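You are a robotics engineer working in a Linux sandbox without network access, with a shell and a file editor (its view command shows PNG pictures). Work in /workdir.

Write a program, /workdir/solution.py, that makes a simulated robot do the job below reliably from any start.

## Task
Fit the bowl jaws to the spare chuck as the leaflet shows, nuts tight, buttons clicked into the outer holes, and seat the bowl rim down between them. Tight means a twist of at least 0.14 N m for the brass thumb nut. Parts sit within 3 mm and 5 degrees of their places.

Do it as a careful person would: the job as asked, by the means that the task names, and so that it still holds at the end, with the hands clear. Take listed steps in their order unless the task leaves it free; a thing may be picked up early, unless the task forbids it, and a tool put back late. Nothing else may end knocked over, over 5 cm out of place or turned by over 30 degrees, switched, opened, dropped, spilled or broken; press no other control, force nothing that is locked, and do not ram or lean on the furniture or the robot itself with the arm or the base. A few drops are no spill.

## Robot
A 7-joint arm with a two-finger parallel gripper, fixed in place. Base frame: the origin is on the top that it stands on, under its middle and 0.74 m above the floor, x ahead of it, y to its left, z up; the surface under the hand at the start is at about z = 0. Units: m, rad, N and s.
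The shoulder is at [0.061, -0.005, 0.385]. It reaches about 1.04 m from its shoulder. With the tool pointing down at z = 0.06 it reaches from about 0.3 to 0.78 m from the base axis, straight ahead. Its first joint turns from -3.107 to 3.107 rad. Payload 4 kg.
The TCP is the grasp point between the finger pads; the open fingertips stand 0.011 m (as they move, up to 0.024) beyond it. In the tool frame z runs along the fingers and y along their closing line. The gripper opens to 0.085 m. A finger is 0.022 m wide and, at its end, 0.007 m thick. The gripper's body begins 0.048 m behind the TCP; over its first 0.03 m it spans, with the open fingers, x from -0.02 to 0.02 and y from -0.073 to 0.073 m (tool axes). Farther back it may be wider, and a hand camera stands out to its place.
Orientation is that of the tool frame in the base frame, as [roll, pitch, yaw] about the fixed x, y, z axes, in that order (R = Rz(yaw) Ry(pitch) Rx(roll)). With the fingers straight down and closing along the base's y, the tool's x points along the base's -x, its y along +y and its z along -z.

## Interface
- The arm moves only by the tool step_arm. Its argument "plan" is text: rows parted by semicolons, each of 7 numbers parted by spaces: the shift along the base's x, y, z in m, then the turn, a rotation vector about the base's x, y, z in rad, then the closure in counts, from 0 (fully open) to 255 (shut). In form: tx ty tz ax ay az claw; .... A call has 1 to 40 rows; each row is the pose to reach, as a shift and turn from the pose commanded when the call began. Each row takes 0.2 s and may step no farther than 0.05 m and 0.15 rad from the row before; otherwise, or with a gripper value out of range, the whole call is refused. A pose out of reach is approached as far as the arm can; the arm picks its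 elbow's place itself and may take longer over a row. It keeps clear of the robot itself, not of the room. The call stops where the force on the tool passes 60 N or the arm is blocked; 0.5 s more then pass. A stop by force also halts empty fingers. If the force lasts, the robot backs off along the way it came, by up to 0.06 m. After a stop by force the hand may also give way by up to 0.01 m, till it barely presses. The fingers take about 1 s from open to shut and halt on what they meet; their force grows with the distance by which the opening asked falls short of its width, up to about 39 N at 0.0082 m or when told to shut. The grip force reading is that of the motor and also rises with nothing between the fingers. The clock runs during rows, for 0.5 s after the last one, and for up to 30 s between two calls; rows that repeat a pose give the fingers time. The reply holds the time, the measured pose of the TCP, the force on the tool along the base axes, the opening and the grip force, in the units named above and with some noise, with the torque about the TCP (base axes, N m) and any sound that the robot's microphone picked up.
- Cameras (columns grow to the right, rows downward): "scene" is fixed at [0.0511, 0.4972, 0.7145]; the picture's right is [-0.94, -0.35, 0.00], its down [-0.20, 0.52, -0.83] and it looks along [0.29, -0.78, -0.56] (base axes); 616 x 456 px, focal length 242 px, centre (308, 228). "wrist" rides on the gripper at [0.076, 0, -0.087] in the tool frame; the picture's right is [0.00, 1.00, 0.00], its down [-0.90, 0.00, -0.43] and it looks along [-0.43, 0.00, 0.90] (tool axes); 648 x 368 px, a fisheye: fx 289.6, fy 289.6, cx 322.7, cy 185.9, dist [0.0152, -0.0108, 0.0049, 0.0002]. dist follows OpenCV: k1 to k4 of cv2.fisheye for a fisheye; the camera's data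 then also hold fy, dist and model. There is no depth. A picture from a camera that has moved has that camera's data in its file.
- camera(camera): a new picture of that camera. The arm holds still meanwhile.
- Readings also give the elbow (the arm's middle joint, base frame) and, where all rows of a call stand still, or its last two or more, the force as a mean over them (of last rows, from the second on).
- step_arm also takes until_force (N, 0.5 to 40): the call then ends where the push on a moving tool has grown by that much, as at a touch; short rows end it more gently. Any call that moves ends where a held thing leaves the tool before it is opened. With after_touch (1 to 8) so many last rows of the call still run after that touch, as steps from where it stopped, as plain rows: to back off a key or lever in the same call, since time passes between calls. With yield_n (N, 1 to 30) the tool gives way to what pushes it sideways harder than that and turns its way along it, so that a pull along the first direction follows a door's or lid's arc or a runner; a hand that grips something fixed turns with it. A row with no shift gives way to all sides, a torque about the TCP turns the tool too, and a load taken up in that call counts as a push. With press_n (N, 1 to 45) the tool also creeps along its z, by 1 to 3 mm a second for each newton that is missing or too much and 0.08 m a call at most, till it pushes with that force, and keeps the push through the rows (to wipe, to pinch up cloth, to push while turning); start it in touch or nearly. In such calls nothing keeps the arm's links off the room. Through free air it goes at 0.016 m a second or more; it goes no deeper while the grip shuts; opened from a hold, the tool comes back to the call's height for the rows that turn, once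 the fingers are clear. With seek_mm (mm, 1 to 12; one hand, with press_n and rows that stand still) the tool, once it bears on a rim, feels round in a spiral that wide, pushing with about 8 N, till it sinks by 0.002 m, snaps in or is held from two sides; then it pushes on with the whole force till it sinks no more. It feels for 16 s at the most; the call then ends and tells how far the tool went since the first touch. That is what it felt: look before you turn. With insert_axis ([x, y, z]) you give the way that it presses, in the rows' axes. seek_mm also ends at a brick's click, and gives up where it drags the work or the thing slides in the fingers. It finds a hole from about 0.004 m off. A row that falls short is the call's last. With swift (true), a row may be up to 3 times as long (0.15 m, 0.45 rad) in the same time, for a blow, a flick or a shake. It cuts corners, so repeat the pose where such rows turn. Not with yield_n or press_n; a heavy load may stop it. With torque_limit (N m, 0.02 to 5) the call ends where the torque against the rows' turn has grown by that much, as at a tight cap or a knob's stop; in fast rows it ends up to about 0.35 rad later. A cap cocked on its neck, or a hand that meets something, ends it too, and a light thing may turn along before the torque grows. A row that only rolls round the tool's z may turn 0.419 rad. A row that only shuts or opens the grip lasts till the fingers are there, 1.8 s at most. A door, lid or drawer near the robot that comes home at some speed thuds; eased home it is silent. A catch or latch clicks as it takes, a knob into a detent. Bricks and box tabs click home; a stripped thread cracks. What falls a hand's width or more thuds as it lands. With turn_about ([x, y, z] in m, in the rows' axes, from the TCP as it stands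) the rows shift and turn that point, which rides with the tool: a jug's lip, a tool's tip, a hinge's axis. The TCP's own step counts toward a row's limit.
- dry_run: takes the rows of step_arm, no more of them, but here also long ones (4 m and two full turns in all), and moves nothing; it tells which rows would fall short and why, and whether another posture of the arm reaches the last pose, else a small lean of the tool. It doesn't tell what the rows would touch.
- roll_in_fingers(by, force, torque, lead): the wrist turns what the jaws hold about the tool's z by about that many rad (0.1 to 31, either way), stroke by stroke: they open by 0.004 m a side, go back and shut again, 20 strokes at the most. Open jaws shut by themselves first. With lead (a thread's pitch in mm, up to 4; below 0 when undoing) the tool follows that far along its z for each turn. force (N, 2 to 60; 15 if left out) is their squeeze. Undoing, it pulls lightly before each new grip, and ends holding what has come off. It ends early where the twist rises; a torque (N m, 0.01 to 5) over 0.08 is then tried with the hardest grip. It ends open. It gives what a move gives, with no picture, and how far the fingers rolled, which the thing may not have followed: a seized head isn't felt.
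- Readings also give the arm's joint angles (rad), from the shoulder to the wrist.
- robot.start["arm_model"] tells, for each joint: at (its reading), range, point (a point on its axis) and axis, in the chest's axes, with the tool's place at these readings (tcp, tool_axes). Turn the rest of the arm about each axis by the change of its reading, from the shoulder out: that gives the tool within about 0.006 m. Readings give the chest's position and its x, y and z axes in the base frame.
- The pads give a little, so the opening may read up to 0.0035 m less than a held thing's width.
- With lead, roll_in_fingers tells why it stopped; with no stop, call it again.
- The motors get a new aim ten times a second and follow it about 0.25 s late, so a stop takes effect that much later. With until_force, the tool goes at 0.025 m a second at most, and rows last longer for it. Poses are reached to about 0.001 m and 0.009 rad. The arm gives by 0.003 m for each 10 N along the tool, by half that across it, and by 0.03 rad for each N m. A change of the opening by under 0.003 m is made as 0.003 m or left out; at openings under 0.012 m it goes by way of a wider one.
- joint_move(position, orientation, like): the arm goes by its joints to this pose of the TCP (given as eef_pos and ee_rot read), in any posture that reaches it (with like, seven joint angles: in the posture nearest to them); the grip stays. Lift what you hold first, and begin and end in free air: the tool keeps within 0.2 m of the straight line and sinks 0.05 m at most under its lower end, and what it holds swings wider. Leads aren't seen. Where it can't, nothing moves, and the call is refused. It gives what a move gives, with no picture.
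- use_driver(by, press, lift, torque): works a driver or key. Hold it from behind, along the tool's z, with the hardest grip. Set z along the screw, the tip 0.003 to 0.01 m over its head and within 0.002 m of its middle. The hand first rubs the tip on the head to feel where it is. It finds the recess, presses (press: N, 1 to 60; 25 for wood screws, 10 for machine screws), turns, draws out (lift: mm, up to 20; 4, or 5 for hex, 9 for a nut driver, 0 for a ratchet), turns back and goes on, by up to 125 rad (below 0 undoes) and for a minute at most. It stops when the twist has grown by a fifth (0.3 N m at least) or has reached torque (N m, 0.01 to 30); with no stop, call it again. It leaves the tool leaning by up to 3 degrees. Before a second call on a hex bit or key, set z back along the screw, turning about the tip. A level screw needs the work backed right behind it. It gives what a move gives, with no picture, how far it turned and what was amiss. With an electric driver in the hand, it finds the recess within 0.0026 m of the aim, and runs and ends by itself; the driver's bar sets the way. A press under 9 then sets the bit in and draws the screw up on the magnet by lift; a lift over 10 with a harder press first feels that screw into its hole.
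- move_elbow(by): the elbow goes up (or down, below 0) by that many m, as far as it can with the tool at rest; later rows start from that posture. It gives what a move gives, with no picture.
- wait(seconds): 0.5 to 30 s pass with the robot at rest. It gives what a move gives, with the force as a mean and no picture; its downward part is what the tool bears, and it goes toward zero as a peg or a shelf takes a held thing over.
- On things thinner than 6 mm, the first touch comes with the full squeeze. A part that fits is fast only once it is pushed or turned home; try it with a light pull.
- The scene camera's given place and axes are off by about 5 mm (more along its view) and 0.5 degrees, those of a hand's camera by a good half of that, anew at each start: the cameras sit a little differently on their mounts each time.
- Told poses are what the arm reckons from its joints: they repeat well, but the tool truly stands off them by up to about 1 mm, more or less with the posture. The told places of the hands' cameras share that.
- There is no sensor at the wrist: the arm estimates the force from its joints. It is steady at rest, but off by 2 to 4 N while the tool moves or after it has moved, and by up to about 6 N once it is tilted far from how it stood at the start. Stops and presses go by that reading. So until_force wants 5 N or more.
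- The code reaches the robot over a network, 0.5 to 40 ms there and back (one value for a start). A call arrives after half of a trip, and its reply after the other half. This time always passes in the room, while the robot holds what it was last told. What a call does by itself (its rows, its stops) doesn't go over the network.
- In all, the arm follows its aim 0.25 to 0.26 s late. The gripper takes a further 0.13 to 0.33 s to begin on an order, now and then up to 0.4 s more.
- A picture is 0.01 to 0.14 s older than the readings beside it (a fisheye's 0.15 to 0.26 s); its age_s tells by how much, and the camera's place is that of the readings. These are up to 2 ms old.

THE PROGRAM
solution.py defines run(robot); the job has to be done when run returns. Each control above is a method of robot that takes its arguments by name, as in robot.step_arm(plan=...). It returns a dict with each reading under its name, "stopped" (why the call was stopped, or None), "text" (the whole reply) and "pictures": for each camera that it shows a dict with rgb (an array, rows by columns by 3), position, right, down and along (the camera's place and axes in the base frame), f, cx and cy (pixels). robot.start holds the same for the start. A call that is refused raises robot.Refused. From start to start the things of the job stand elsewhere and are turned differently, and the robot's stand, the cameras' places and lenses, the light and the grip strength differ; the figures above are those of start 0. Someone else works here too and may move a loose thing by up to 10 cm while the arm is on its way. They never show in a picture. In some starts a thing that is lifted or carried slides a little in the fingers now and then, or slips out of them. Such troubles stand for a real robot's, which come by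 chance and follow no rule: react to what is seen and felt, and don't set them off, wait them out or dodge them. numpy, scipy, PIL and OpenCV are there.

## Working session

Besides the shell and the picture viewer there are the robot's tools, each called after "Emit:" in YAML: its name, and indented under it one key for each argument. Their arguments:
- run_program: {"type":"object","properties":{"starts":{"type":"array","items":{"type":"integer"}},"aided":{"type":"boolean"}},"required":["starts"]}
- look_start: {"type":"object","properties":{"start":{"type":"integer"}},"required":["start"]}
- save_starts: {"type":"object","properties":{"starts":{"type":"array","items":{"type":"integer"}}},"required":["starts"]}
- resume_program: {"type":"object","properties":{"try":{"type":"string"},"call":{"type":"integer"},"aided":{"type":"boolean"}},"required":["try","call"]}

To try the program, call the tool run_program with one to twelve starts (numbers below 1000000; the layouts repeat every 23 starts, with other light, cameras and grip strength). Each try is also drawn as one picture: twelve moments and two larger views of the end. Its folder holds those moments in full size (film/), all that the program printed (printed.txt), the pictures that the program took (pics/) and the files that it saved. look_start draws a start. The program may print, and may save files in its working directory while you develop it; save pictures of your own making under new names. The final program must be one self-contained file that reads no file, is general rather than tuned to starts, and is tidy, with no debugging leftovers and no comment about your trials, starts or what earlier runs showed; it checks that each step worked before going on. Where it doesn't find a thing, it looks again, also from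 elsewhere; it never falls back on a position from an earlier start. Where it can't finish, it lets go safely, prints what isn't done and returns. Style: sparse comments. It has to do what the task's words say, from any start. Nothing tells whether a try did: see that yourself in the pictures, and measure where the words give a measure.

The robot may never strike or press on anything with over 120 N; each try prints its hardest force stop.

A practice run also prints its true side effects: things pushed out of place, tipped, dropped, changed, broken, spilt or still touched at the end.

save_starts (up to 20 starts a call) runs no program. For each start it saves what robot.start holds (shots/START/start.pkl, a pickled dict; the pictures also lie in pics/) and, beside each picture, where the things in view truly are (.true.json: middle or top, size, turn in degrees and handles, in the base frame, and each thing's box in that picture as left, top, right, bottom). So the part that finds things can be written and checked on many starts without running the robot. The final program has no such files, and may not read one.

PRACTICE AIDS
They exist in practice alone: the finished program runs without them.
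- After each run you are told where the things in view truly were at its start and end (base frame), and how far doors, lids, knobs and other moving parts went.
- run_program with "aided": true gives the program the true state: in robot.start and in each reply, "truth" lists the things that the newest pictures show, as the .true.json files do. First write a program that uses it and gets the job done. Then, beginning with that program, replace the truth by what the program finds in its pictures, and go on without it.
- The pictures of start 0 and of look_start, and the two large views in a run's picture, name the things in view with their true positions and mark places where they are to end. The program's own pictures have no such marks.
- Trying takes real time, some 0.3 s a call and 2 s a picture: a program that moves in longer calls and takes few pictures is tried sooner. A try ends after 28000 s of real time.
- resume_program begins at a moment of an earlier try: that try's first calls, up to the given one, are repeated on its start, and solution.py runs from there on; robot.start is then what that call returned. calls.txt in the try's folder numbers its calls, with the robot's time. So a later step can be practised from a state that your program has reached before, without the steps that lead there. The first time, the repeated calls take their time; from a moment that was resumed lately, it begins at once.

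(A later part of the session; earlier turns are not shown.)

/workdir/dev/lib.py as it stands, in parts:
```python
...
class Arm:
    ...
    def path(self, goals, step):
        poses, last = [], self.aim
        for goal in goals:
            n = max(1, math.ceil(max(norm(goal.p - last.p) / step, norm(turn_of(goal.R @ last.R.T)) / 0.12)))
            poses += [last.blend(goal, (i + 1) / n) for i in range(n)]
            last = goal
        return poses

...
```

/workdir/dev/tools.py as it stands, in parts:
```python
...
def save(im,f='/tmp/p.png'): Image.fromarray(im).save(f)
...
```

```bash
cd /workdir; sed -n 1330,1690p solution.py
```

```text
class Hand:
    """Moves about the room, looks, and picks parts up and puts them down."""

    def __init__(self, robot):
        self.arm = Arm(robot)
        self.room = Room(self.arm.kin)
        self.planner = Planner(self.arm, self.room)
        self.kind = self.grip = self.held = None
        self.last_seen = self.undropped = self.source = None
        self.tried, self.nudged = [], []

    def spheres(self):
        hand = hand_points(round(self.arm.gap, 3))
        if self.held is None:
            return hand
        return np.vstack([hand, np.c_[self.held(self.kind.hull), np.zeros(len(self.kind.hull))]])

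    def check(self):
        """Raises a setback if the last move lost the part or was stopped."""
        self.check_grip()
        if self.arm.stopped:
            raise Setback('a move was stopped (%s)' % self.arm.stopped)

    def check_grip(self):
        if self.held is None:
            return
        self.last_seen = (self.arm.pose @ self.held)(self.kind.middle)
        if 'left the tool' in (self.arm.stopped or '') or self.arm.gap < 0.7 * self.grip.width:
            self.held = None
            if self.kind is PLATE and self.undropped is None:
                self.undropped = [part.middle for part in self.room.parts(PLATE)]
            raise Setback('the %s slipped out of the fingers' % self.kind.name)

    def follow(self, goal):
        stops = self.planner.route(goal, self.spheres())
        for stop in stops or ():
            if not self.arm.swing(stop):
                return False
            self.check()
        return stops is not None

    def reach(self, goal):
        return self.follow(goal) or (self.follow(self.planner.waypoint(goal)) and self.follow(goal))

    def travel(self, goal):
        if not self.reach(goal):
            raise Setback('there is no clear way')

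    def move(self, goal, step=0.01, exact=False):
        self.arm.move(goal, step=step, rest=2)
        self.check()
        if exact:
            self.arm.settle(goal)
            self.check()

    def rise(self, d, step=0.01):
        self.move(self.planner.spanned(self.arm.aim.shifted(d)), step)

    def touch(self, d, step, force=6):
        """Moves till something is felt, and tells whether it was."""
        free = self.arm.shift(d, step=step, until_force=force, rest=0)
        self.check_grip()
        return not free

    def look(self):
        self.arm.pause()
        self.check_grip()
        return self.arm.look()

    def view_of(self, point, distance):
        """A view of a point from about this far, or None."""
        for farther in (0, 0.04, 0.09):
            pose = self.planner.vantage(point, distance + farther)
            if pose and self.reach(pose):
                return self.look()
        return None

    def scan(self, view, centre, half, kinds=KINDS):
        """Notes the parts that a view shows near a place."""
        if self.room.leaflet:
            view.blank(self.room.leaflet(SHEET))
        found = []
        for kind in kinds:
            parts = find_parts(view, self.room, kind, centre, half)
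            self.room.update(view, kind, parts)
            found += [part for part in parts if part in self.room.loose]
        return found

    def sight(self, view, *others):
        """Trues the chuck by what a view shows of it beside the parts that hide it. Gives the correction."""
        view = copy.copy(view)
        view.clear = view.clear.copy()
        if self.held is not None:
            view.blank((view.tool @ self.held)(self.kind.hull))
        for part in self.room.fitted + list(others):
            if part.kind.upright is not PLATE:
                view.blank(part.pose(part.kind.hull[part.kind.hull[:, 2] > -part.kind.height - MM]))
        return self.room.true_chuck(view)

    def search(self, kinds, spots):
        """Looks at one (place, distance) after the other, till no part of these kinds is missing."""
        for spot, distance in spots:
            if not any(map(self.room.missing, kinds)):
                break
            if self.arm.claw:
                self.arm.grip(FULL_GAP)
            view = self.view_of(spot, distance)
            if view:
                self.room.true_boards(view)
                if apart(spot, self.room.chuck.p) < 0.15 and not self.room.sheltered(spot):
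                    self.sight(view)
                self.scan(view, spot, distance * 0.9, kinds)

    def circle(self, centre, radius, n, z=SHELTER_Z):
        out = self.arm.kin.azimuth(centre)
        return [(at_height(centre, z) + radius * toward(out + k * 2 * math.pi / n), 0.21) for k in range(n)]

    def about(self, centre):
        return [(at_height(centre, SHELTER_Z), 0.27)] + self.circle(centre, 0.14, 4)

    def in_line(self, part, grip):
        """Tells whether a part can be watched on the way down to this grip."""
        return grip is not None and grip.square and not self.room.sheltered(part.middle, 0.05)

    def locate(self, part, grip):
        """Looks at a part from two places close by, and gives it anew."""
        views, kind = [], part.kind.upright
        tool = (part.pose @ grip.tool).shifted(-part.middle) if self.in_line(part, grip) else None
        for height in (0.075, 0.03):
            if tool:
                pose = self.planner.spanned(tool.shifted(part.middle + height * self.planner.way_out(part, tool)))
                self.move(pose, step=0.015) if views else self.travel(pose)
                view = self.look()
            else:
                view = self.view_of(part.middle, 0.14 + height * 1.2)
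            found = self.scan(view, part.middle, 0.13) if view else []
            near = [p for p in found if p.kind.upright is kind and apart(p.middle, part.middle) < 0.015]
            if not near:
                self.room.drop(part)
                self.last_seen = part.middle
                raise Setback('a %s is not where it was' % kind.name)
            views.append(view)
            part = near[0]
        better = part
        if kind is not PLATE:
            better = identify(views, self.room, kind.lies, part.centre)[0] or part
        elif part.pose.tilt > 0:
            better = Part(part.kind, Fit(views, kind.shape, part.pose, FREE, (3, 2, 1.5, 1.5)).pose)
        self.room.drop(part)
        self.room.loose.append(better)
        return better

    def choose(self, kind):
        """The loose part to take next and a likely grip: any on or by the chuck first, troublesome ones last."""
        options = []
        for part in self.room.parts(kind):
            cost, grip = self.planner.grip(part, -3 * MM)
            cost = min(cost, 8) - 10 * (apart(part.middle, self.room.chuck.p) < 0.135)
            options.append((cost + 3 * sum(apart(p, part.middle) < 0.01 for p in self.tried), (part, grip)))
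        return cheapest(options)

    def pick(self, kind):
        """Takes up a part. A plate that the fingers cannot get at is nudged instead."""
        part, grip = self.choose(kind)
        self.tried.append(part.middle)
        self.arm.grip(max(grip.opening, 0.055) if grip else FULL_GAP)
        part = self.locate(part, grip)
        cost, grip = self.planner.grip(part, like=self.arm.pose)
        if kind is PLATE and cost > 2 * BUMP and self.nudge(part):
            return
        if grip is None:
            raise Setback('no grip on a %s is clear' % kind.name)
        pose = part.pose @ grip.tool
        way = self.planner.way_out(part, pose)
        if norm(turn_of(pose.R @ self.arm.pose.R.T)) > 0.3 or not self.in_line(part, grip):
            self.arm.grip(grip.opening)
            self.travel(pose.shifted(0.035 * way))
        self.arm.grip(grip.opening)
        self.move(pose.shifted(0.022 * way), exact=True)
        self.touch(-0.022 * way, 0.004, 8)
        if norm(self.arm.pose.p - pose.p) > (2 if self.arm.stopped else 3) * MM:
            self.room.bumps.append(pose)
            raise Setback('the fingers met something beside a %s' % kind.name)
        self.arm.settle(pose)
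        held = self.arm.pose.inv() @ part.pose
        self.arm.grip(0)
        self.room.drop(part)
        self.last_seen = self.source = part.middle
        if abs(self.arm.gap - grip.width) > 0.004:
            # A lying part may swing round and be held by its ends, which serves to move it.
            grip = next((g for g in GRIPS[part.kind] if not g.useful and abs(self.arm.gap - g.width) < MM), None)
        if grip is None:
            raise Setback('the fingers did not take the %s' % kind.name)
        self.kind, self.grip, self.held = part.kind, grip, held
        if grip.square:
            held.p[1] -= held(kind.middle)[1]
        self.rise(0.012 * way, 0.004)
        self.rise(0.04 * way if self.room.sheltered(part.middle) else 0.025 * Z)

    def nudge(self, plate):
        """Drags a plate that is hemmed in, pushes one that is out of reach, and tries other ways if it stays."""
        vain = [stroke for middle, stroke in self.nudged if apart(middle, plate.middle) < 4 * MM]
        ways = [(self.drag, self.planner.drag(plate, vain)), (self.push, self.planner.push(plate))]
        hemmed = self.planner.grip(plate, -math.inf)[1] is not None
        if len(vain) % 4 == 3 if hemmed else len(vain) % 2 == 0:
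            ways.reverse()
        act, plan = next((way for way in ways if way[1]), (None, None))
        if plan is None:
            return False
        self.nudged.append((plate.middle, plan[1]))
        self.arm.grip(0)
        act(*plan)
        self.room.drop(plate)
        self.room.bumps, self.last_seen = [], plate.middle
        return True

    def push(self, start, stroke, way):
        self.travel(start.shifted(0.035 * way))
        if not self.touch(-0.035 * way, 0.004, 8):
            self.touch(stroke, 0.004, 15)
            self.arm.shift(-4 * MM * unit(stroke), step=0.004)
        self.rise(0.035 * way)

    def drag(self, start, stroke):
        arm = self.arm
        self.travel(start.shifted(0.03 * Z))
        if self.touch(-0.036 * Z, 0.003):
            arm.send([arm.aim] * 4 + arm.path([arm.aim.shifted(stroke)], 0.003), press_n=12, insert_axis=[0, 0, -1])
        arm.shift(0.015 * Z, step=0.005)
        self.rise(0.025 * Z)

    def feel(self, view):
        """Measures how the part sits in the fingers, where it may have slid."""
        kind, pose, axes = self.kind, view.tool @ self.held, view.tool.R
        loose = [0.008, 0.004, 0.008, 0.1, 0.15, 0.1] if kind is PLATE else [0, 0.001, 0.004, 0, 0, 0]
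        fit = Fit([view], kind.shape, pose, loose, (6, 4, 2.5, 1.5, 1.5) if kind is PLATE else (1.5, 1.5), axes)
        for slide in (0, 4, -4, 8, -8):
            other = Fit([view], kind.shape, pose.shifted(slide * MM * axes[:, 2]), loose, axes=axes)
            if other.match > fit.match + 0.15 and other.count > 0.7 * fit.count:
                fit = other
        seen = view.tool.inv() @ fit.pose
        if fit.match < 0.35:
            raise Setback('the %s does not sit square in the fingers' % kind.name)
        if kind is PLATE or abs(seen.p[2] - self.held.p[2]) > 1.2 * MM:
            self.held = seen

    def release(self, lift=0.03):
        self.held = None
        self.arm.grip(self.grip.opening)
        self.rise(lift * Z, 0.008)

    def park(self):
        """Puts the held part down on a free place."""
        parking = self.planner.parking(self.grip, self.held)
        if parking is None:
            raise Setback('there is no free place for the %s' % self.kind.name)
        part, pose = parking
        self.travel(pose.shifted(0.035 * Z))
        self.move(pose.shifted(0.014 * Z), exact=True)
        self.touch(-0.02 * Z, 0.002, 5)
        self.room.loose.append(part)
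        self.last_seen = None
        if self.kind is OVERTURNED and part.kind is PLATE:
            self.held = None
            self.arm.grip(FULL_GAP)
            self.rise(-0.05 * pose.R[:, 2], 0.005)
        self.release()

    def let_go(self):
        """Lowers whatever is in the fingers till it rests, and leaves it."""
        arm = self.arm
        if arm.claw == 255 and arm.gap > 0.004:
            arm.shift(-arm.aim.p[2] * Z, step=0.004, until_force=6, rest=0)
        self.held = None
        arm.grip(max(arm.gap + 0.01, 0.03) if arm.claw == 255 else arm.gap)
        self.back_off(0.04, 0.01)

    def back_off(self, far, step):
        """Moves the hand up, or out from under the plates."""
        aim = self.arm.aim
        under = self.room.sheltered(aim(tip_length(self.arm.gap) * Z))
        self.arm.move(self.planner.spanned(aim.shifted(far * (-aim.R[:, 2] if under else Z))), step=step)


# Heading, lean, height, and offsets back and aside of the views by which the camera is trued.
CALIBRATION_VIEWS = ((0, 0.3, 0.34, 0.03, 0), (0, 0, 0.22, 0.03, 0), (-1.8, 0, 0.155, 0.04, 0),
                     (-0.7, 0, 0.15, 0.03, 0.06), (0.7, 0, 0.15, 0.04, -0.06), (1.8, 0, 0.155, 0.03, 0))


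class Job(Hand):
    """The steps of the leaflet."""

    offers = overturned = fruitless = 0

    def find_work(self):
        """Finds the chuck, trues the camera on it, and maps the bench."""
        arm, room, planner = self.arm, self.room, self.planner
        chuck = find_chuck(self.look())
        self.move(planner.spanned(Pose(at_height(arm.aim.p, 0.35), arm.aim.R)), step=0.03)
        ahead = arm.kin.azimuth(arm.pose.p)
        for side, lean in ((1.6, 0), (0, 0), (-1.6, 0), (0, 0.45), (1.6, 0.45), (-1.6, 0.45)):
            if chuck is None:
                self.travel(planner.spanned(Pose(arm.aim.p, hand_axes(ahead + side, lean))))
                chuck = find_chuck(self.look())
        if chuck is None:
            raise Setback('the chuck is not to be seen')
        ahead, views = arm.kin.azimuth(chuck.p), []
        for side, lean, height, back, aside in CALIBRATION_VIEWS:
            place = at_height(chuck.p, height) + yawed(ahead + side) @ [-back, aside, 0]
            self.travel(planner.spanned(Pose(place, hand_axes(ahead + side, lean))))
            views.append(self.look())
            if len(views) < 3:
                chuck = find_chuck(views[-1]) or chuck
        fit = Fit(views[1:], chuck_shape, chuck, [0.01, 0.01, 0, 0, 0, 0.1], (10, 8, 6, 4, 2.5, 1.5, 1.5),
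                  mount=arm.mount)
        if fit.match < 0.7:
            raise Setback('the chuck is not seen clearly')
        arm.mount, room.chuck = fit.mount, fit.pose
        views[0].eye = views[0].tool @ arm.mount
        self.find_boards(views)
        return True

    def find_boards(self, views):
        room = self.room
        patches = wooden_patches(views, room.chuck.p, 0.38, BUTTON_BOARD, 3)
        if not patches:
            raise Setback('the boards are not to be seen')
        leaflet = find_leaflet(views, room.chuck, heading(patches[0].p - room.chuck.p))
        room.leaflet = leaflet.pose if leaflet and leaflet.holds(0.35, 60) else None
        room.rebuild()
        for patch in patches:
            view = self.view_of(patch.p, 0.36) if len(room.boards) < 2 else None
            board = view and fit_board([view], patch.p, room.chuck)
            if board:
                room.boards.setdefault(*board)
                room.rebuild()
                self.scan(view, patch.p, 0.25)
        if len(room.boards) < 2:
            raise Setback('a board is not to be seen')
        board = room.boards[JAW_BOARD]
        self.search((PLATE, NUT), self.about(board.p))
        front = np.sign(sum(board.inv()(nut.middle)[1] for nut in room.parts(NUT)))
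        room.pegs = [(x, 0.1 * front, BOARD_Z) for x in (-0.09, -0.03, 0.03, 0.09)]
        room.rebuild()

    def offer(self, seat, hover):
        """Brings the held part exactly over a seat, and gives the seat as it is then seen."""
        self.travel((seat @ self.held.inv()).shifted((hover + 0.022) * Z))
        for _ in range(4):
            view = self.look()
            self.feel(view)
            seat = self.sight(view) @ seat
            goal = (seat @ self.held.inv()).shifted(hover * Z)
            self.move(goal, exact=True)
            if norm(goal.p - view.tool.p) < 1.5 * MM:
                break
        return seat

    def above(self, seat):
```

```bash
cd /workdir; grep -n "^class \|^def \|^    def " solution.py | sed -n 1,220p | tr '\n' ';' | sed 's/    def /./g' | cut -c1-9000; echo; sed -n 1,60p dev/devwrap.py; cat runs/041_start189/printed.txt | grep -v "^ " | tail -20 | cut -c1-200
```

```text
34:class Failed(Exception):;38:class Setback(Exception):;42:def unit(v):;47:def norm(v):;51:def cross(a, b):;56:def turn(v):;60:def turn_of(R):;64:def squared(M):;69:def yawed(a):;73:def heading(v):;77:def toward(a):;81:def wrap(a, period=2 * math.pi):;85:def at_height(p, z):;89:def apart(p, q):;93:def near_any(p, places, within):;97:def hand_axes(side, lean=0.0):;102:def tip_length(gap):;107:class Pose:;108:.__init__(self, p, R=None):;112:.__call__(self, points):;115:.__matmul__(self, other):;118:.inv(self):;121:.shifted(self, d):;124:.blend(self, other, s):;128:.tilt(self):;135:class Kinematics:;136:.__init__(self, start):;149:.forward(self, q):;159:.azimuth(self, p):;162:.span(self, pose):;165:.in_span(self, pose):;168:.solve(self, pose, q):;182:.posture(self, pose):;202:class Arm:;205:.__init__(self, robot):;212:.read(self, reply, aim=None):;223:.send(self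, poses, **options):;228:.path(self, goals, step):;236:.move(self, *goals, step=0.03, rest=1, **options):;245:.shift(self, d, **options):;248:.settle(self, goal):;255:.swing(self, goal, q=None, halvings=2):;268:.grip(self, gap):;272:.screw(self, by, torque):;278:.pause(self, seconds=0.5):;281:.look(self):;289:class View:;292:.__init__(self, picture, tool, mount, gap):;302:.unhidden(self):;319:.blank(self, corners):;328:.stretch(self, angle):;332:.project(self, points):;338:.rays(self, uv):;346:.on_level(self, uv, z):;350:.sees(self, uv):;354:.sample(self, image, uv):;358:.edges(self, points, outward, along, polarity, reach):;383:class Plan:;386:.__init__(self, views, centre, half, cell, z):;400:.peaks(self, score, floor, spacing, most):;406:.mean(self, image, region):;413:.search(self, image, regions, half, angles, grain, floor, most, share=0.75):;428:def ring(centre, radius, n, polarity, arc=(0, 2 * math.pi)):;435:def stroke(a, b, n, polarity, outward=None):;444:def placed(shape, pose, eye):;450:def facing(rows, eye):;454:def outline(rows, eye, height):;461:class Fit:;467:.__init__(self, views, shape, pose, loose, reaches=(6, 4, 2.5, 1.5, 1.5), axes=None, mount=None):;492:.observe(self, view, shape, reach, axes):;502:.holds(self, match, count):;523:def polygon(corners, n, polarity):;527:def rectangle(half, z):;531:def board_shape(half):;536:def leaflet_shape(eye):;540:def plate_shape(eye):;544:def deck_shape(eye):;549:def chuck_shape(eye, slides=range(4)):;554:def turned_outline(profile, eye, n):;571:def knob_shape(head, stub, bore, eye):;587:def bowl_shape(eye):;591:def turned_hull(profile, n=8):;595:def round_holds(radius):;599:class Kind:;604:.__init__(self, name, count, shape, hull, heights, holds, depths, play):;612:.topple(self, height, centre, holds, tumbles):;624:def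 knob(name, count, head, stub, bore, heights, width, depths):;653:class Part:;654:.__init__(self, kind, pose):;660:def solid(points):;670:def below(view):;675:def find_chuck(view):;677:.regions(x, y):;690:def wooden_patches(views, centre, reach, half, most):;691:.regions(x, y):;701:def fit_board(views, near, chuck):;713:def find_leaflet(views, chuck, row):;715:.regions(x, y):;727:def dark_spots(view, centre, half, z):;737:def hole_patterns(spots):;759:def plate_poses(view, places, hit):;770:def laid_flat(view, plate, z):;777:def find_plates(view, centre, half, z):;794:def on_deck(plate, fitted):;800:def blobs(plan, image, radius, floor):;817:def fit_round(views, kind, pose):;821:def identify(views, room, lies, place):;840:def find_parts(view, room, kind, centre, half):;882:def box(low, high):;887:def hand_points(gap):;903:class Room:;906:.__init__(self, kin):;917:.rebuild(self):;928:.seat(self, k):;931:.parts(self, kind, fitted=False):;934:.unfitted(self, kind):;937:.missing(self, kind):;940:.drop(self, part):;943:.bumped(self, pose):;947:.floor(self, p):;954:.bears(self, p, level):;959:.sheltered(self, p, beyond=0.015):;963:.rested(self, view, plate):;972:.gaps(self, without=None):;982:.gauge(self, without=None):;986:.forearm(self, q):;991:.true_boards(self, view):;1000:.assembly_shape(self, eye, plate=deck_shape):;1006:.knocked(self, view, far):;1015:.true_chuck(self, view):;1029:.update(self, view, kind, found):;1039:class Grip:;1044:.__init__(self, kind, hold, lean, depth, aside=0.0, across=0.0, over=None, back=0.0):;1067:def grips_of(kind):;1099:def cheapest(options):;1104:class Planner:;1107:.__init__(self, arm, room):;1110:.effort(self, pose, spheres, clearance, margin):;1121:.way_out(self, part, tool):;1127:.approachable(self, pose, way, spheres, clearance, margin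):;1132:.grip(self, part, margin=0.6 * MM, like=None, without=None):;1153:.push(self, plate):;1180:.strokes(self, plate, vain):;1207:.drag(self, plate, vain):;1229:.seats(self, kind):;1245:.seating(self, kind, grip, held, without=None):;1256:.parking(self, grip, held):;1279:.vantage(self, point, distance):;1295:.spanned(self, pose):;1301:.raised(self, pose, z):;1304:.waypoint(self, goal):;1309:.route(self, goal, spheres):;1332:class Hand:;1335:.__init__(self, robot):;1343:.spheres(self):;1349:.check(self):;1355:.check_grip(self):;1365:.follow(self, goal):;1373:.reach(self, goal):;1376:.travel(self, goal):;1380:.move(self, goal, step=0.01, exact=False):;1387:.rise(self, d, step=0.01):;1390:.touch(self, d, step, force=6):;1396:.look(self):;1401:.view_of(self, point, distance):;1409:.scan(self, view, centre, half, kinds=KINDS):;1420:.sight(self, view, *others):;1431:.search(self, kinds, spots):;1445:.circle(self, centre, radius, n, z=SHELTER_Z):;1449:.about(self, centre):;1452:.in_line(self, part, grip):;1456:.locate(self, part, grip):;1484:.choose(self, kind):;1493:.pick(self, kind):;1531:.nudge(self, plate):;1548:.push(self, start, stroke, way):;1555:.drag(self, start, stroke):;1563:.feel(self, view):;1578:.release(self, lift=0.03):;1583:.park(self):;1600:.let_go(self):;1609:.back_off(self, far, step):;1621:class Job(Hand):;1626:.find_work(self):;1654:.find_boards(self, views):;1677:.offer(self, seat, hover):;1690:.above(self, seat):;1694:.lower(self, seat, within, step):;1706:.inspect(self, kind, seat):;1723:.fit_plate(self, seat):;1735:.survey_nut(self, seat):;1740:.straddle(self, top):;1748:.fit_nut(self, seat):;1767:.undo_nut(self, seat):;1785:.press(self, rest, force, floor):;1797:.fit_button(self, seat):;1823:.reject(self, seat, proud):;1836:.fit_bowl(self, seat):;1845:.account(self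, kind, home):;1859:.free(self, plate):;1875:.advance(self):;1905:.persist(self, tries, step):;1922:.do(self):;1927:.withdraw(self):;1936:def run(robot):;



import pickle as _pickle
_run = run
QUIET = False


class _Spy:
    def __init__(self, robot):
        self._r, self.start, self.Refused, self._n, self._k = robot, robot.start, robot.Refused, 0, 0
        self._last = robot.start
        self._log = open('log.txt', 'w')
        _pickle.dump({k: v for k, v in robot.start.items() if k != 'pictures'}, open('start.pkl', 'wb'))

    def __getattr__(self, name):
        def call(**kw):
            self._k += 1
            o = getattr(self._r, name)(**kw)
            short = {k: v for k, v in kw.items() if k != 'plan'}
            if 'plan' in kw:
                rows = kw['plan'].split(';')
                short['rows'] = (len(rows), rows[-1])
            if name == 'camera':
                pic = o['pictures'][kw['camera']]
                _pickle.dump(dict(pic=pic, state={k: v for k, v in self._last.items() if k not in ('pictures', 'truth')}, truth=o.get('truth'),
                                  mount=(_ARM[0].mount.p, _ARM[0].mount.R) if _ARM else None, world=_world()), open('v%04d_%s.pkl' % (self._k, kw['camera']), 'wb'))
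                self.truth = o.get('truth')
                self._log.write('%d camera %s\n' % (self._k, kw['camera']))
            else:
                if 'eef_pos' in o:
                    self._last = o
                text = ' | '.join(l for l in o['text'].split('\n') if not l.startswith(('chest', 'elbow', 'joints allow', 'truth')))
                self._log.write('%d %s %s\n     -> %s\n' % (self._k, name, short, text))
            self._log.flush()
            return o
        return call


def _name(k):
    return k.name + "'" * k.upright.lies.index(k)


def _world():
    if not _JOB:
        return None
    j = _JOB[0]; r = j.room; P = lambda p: None if p is None else (p.p, p.R)
    return dict(chuck=P(r.chuck), leaflet=P(r.leaflet), boards={k: P(v) for k, v in r.boards.items()}, pegs=r.pegs,
                loose=[(_name(p.kind), P(p.pose)) for p in r.loose], fitted=[(p.kind.name, P(p.pose)) for p in r.fitted],
                held=P(j.held), kind=j.kind and _name(j.kind), grip=j.grip and GRIPS[j.kind].index(j.grip))


_JOB = []
_jinit = Hand.__init__


def _jinit2(self, robot):
    _jinit(self, robot)
    _JOB[:] = [self]


[0] [4, 4, 6, 0]
[3] Trying again: a button has not clicked in.
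[178] The jaws are fitted and the bowl is seated.
```

```bash
cd /workdir; for s in 196 197 198 199 200 201 202 203 204 205 206 207; do echo "== $s calls $(wc -l < runs/045_start$s/calls.txt) pics $(ls runs/045_start$s/pics | grep -c png)"; grep -v '^$' runs/045_start$s/printed.txt | uniq -c; done; python3 - <<'E'
from PIL import Image, ImageDraw
import glob,os
def sheet(s,lo,hi,out,W=230,H=130,cols=7):
    fs=sorted(glob.glob(f'runs/045_start{s}/pics/*wrist.png'),key=lambda f:int(os.path.basename(f).split('_')[0]))
    fs=fs[lo:hi]
    rows=(len(fs)+cols-1)//cols
    im=Image.new('RGB',(W*cols,H*rows))
    for i,f in enumerate(fs):
        p=Image.open(f).convert('RGB').resize((W,H),Image.LANCZOS)
        ImageDraw.Draw(p).text((5,5),os.path.basename(f).split('_')[0],fill=(0,0,255))
        im.paste(p,((i%cols)*W,(i//cols)*H))
    im.save(out);print(out,im.size)
sheet(199,-70,None,'/tmp/s199.png')
sheet(197,7,77,'/tmp/s197.png')
E
```

```text
== 196 calls 740 pics 110
      1 The jaws are fitted and the bowl is seated.
== 197 calls 837 pics 130
      2 Trying again: a jaw plate is not where it was.
      6 Trying again: a thumb nut is not where it was.
      1 The jaws are fitted and the bowl is seated.
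== 198 calls 715 pics 110
      1 Trying again: a jaw plate is not where it was.
      1 The jaws are fitted and the bowl is seated.
== 199 calls 808 pics 125
      1 Trying again: a jaw plate is not where it was.
      2 Trying again: the fingers did not take the button.
      1 The jaws are fitted and the bowl is seated.
== 200 calls 705 pics 108
      1 The jaws are fitted and the bowl is seated.
== 201 calls 806 pics 127
      1 The jaws are fitted and the bowl is seated.
== 202 calls 724 pics 110
      1 The jaws are fitted and the bowl is seated.
== 203 calls 726 pics 110
      1 The jaws are fitted and the bowl is seated.
== 204 calls 823 pics 125
      1 Trying again: the jaw plate slipped out of the fingers.
      1 The jaws are fitted and the bowl is seated.
== 205 calls 724 pics 112
      1 Trying again: the jaw plate slipped out of the fingers.
      1 The jaws are fitted and the bowl is seated.
== 206 calls 789 pics 122
      1 Trying again: the jaw plate slipped out of the fingers.
      2 Trying again: the bowl does not sit square in the fingers.
      1 The jaws are fitted and the bowl is seated.
== 207 calls 1098 pics 143
      1 Trying again: the thumb nut slipped out of the fingers.
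      3 Trying again: a button has not clicked in.
      1 Trying again: the button is not on its seat.
      1 The jaws are fitted and the bowl is seated.
/tmp/s199.png (1610, 1300)
/tmp/s197.png (1610, 1300)
```

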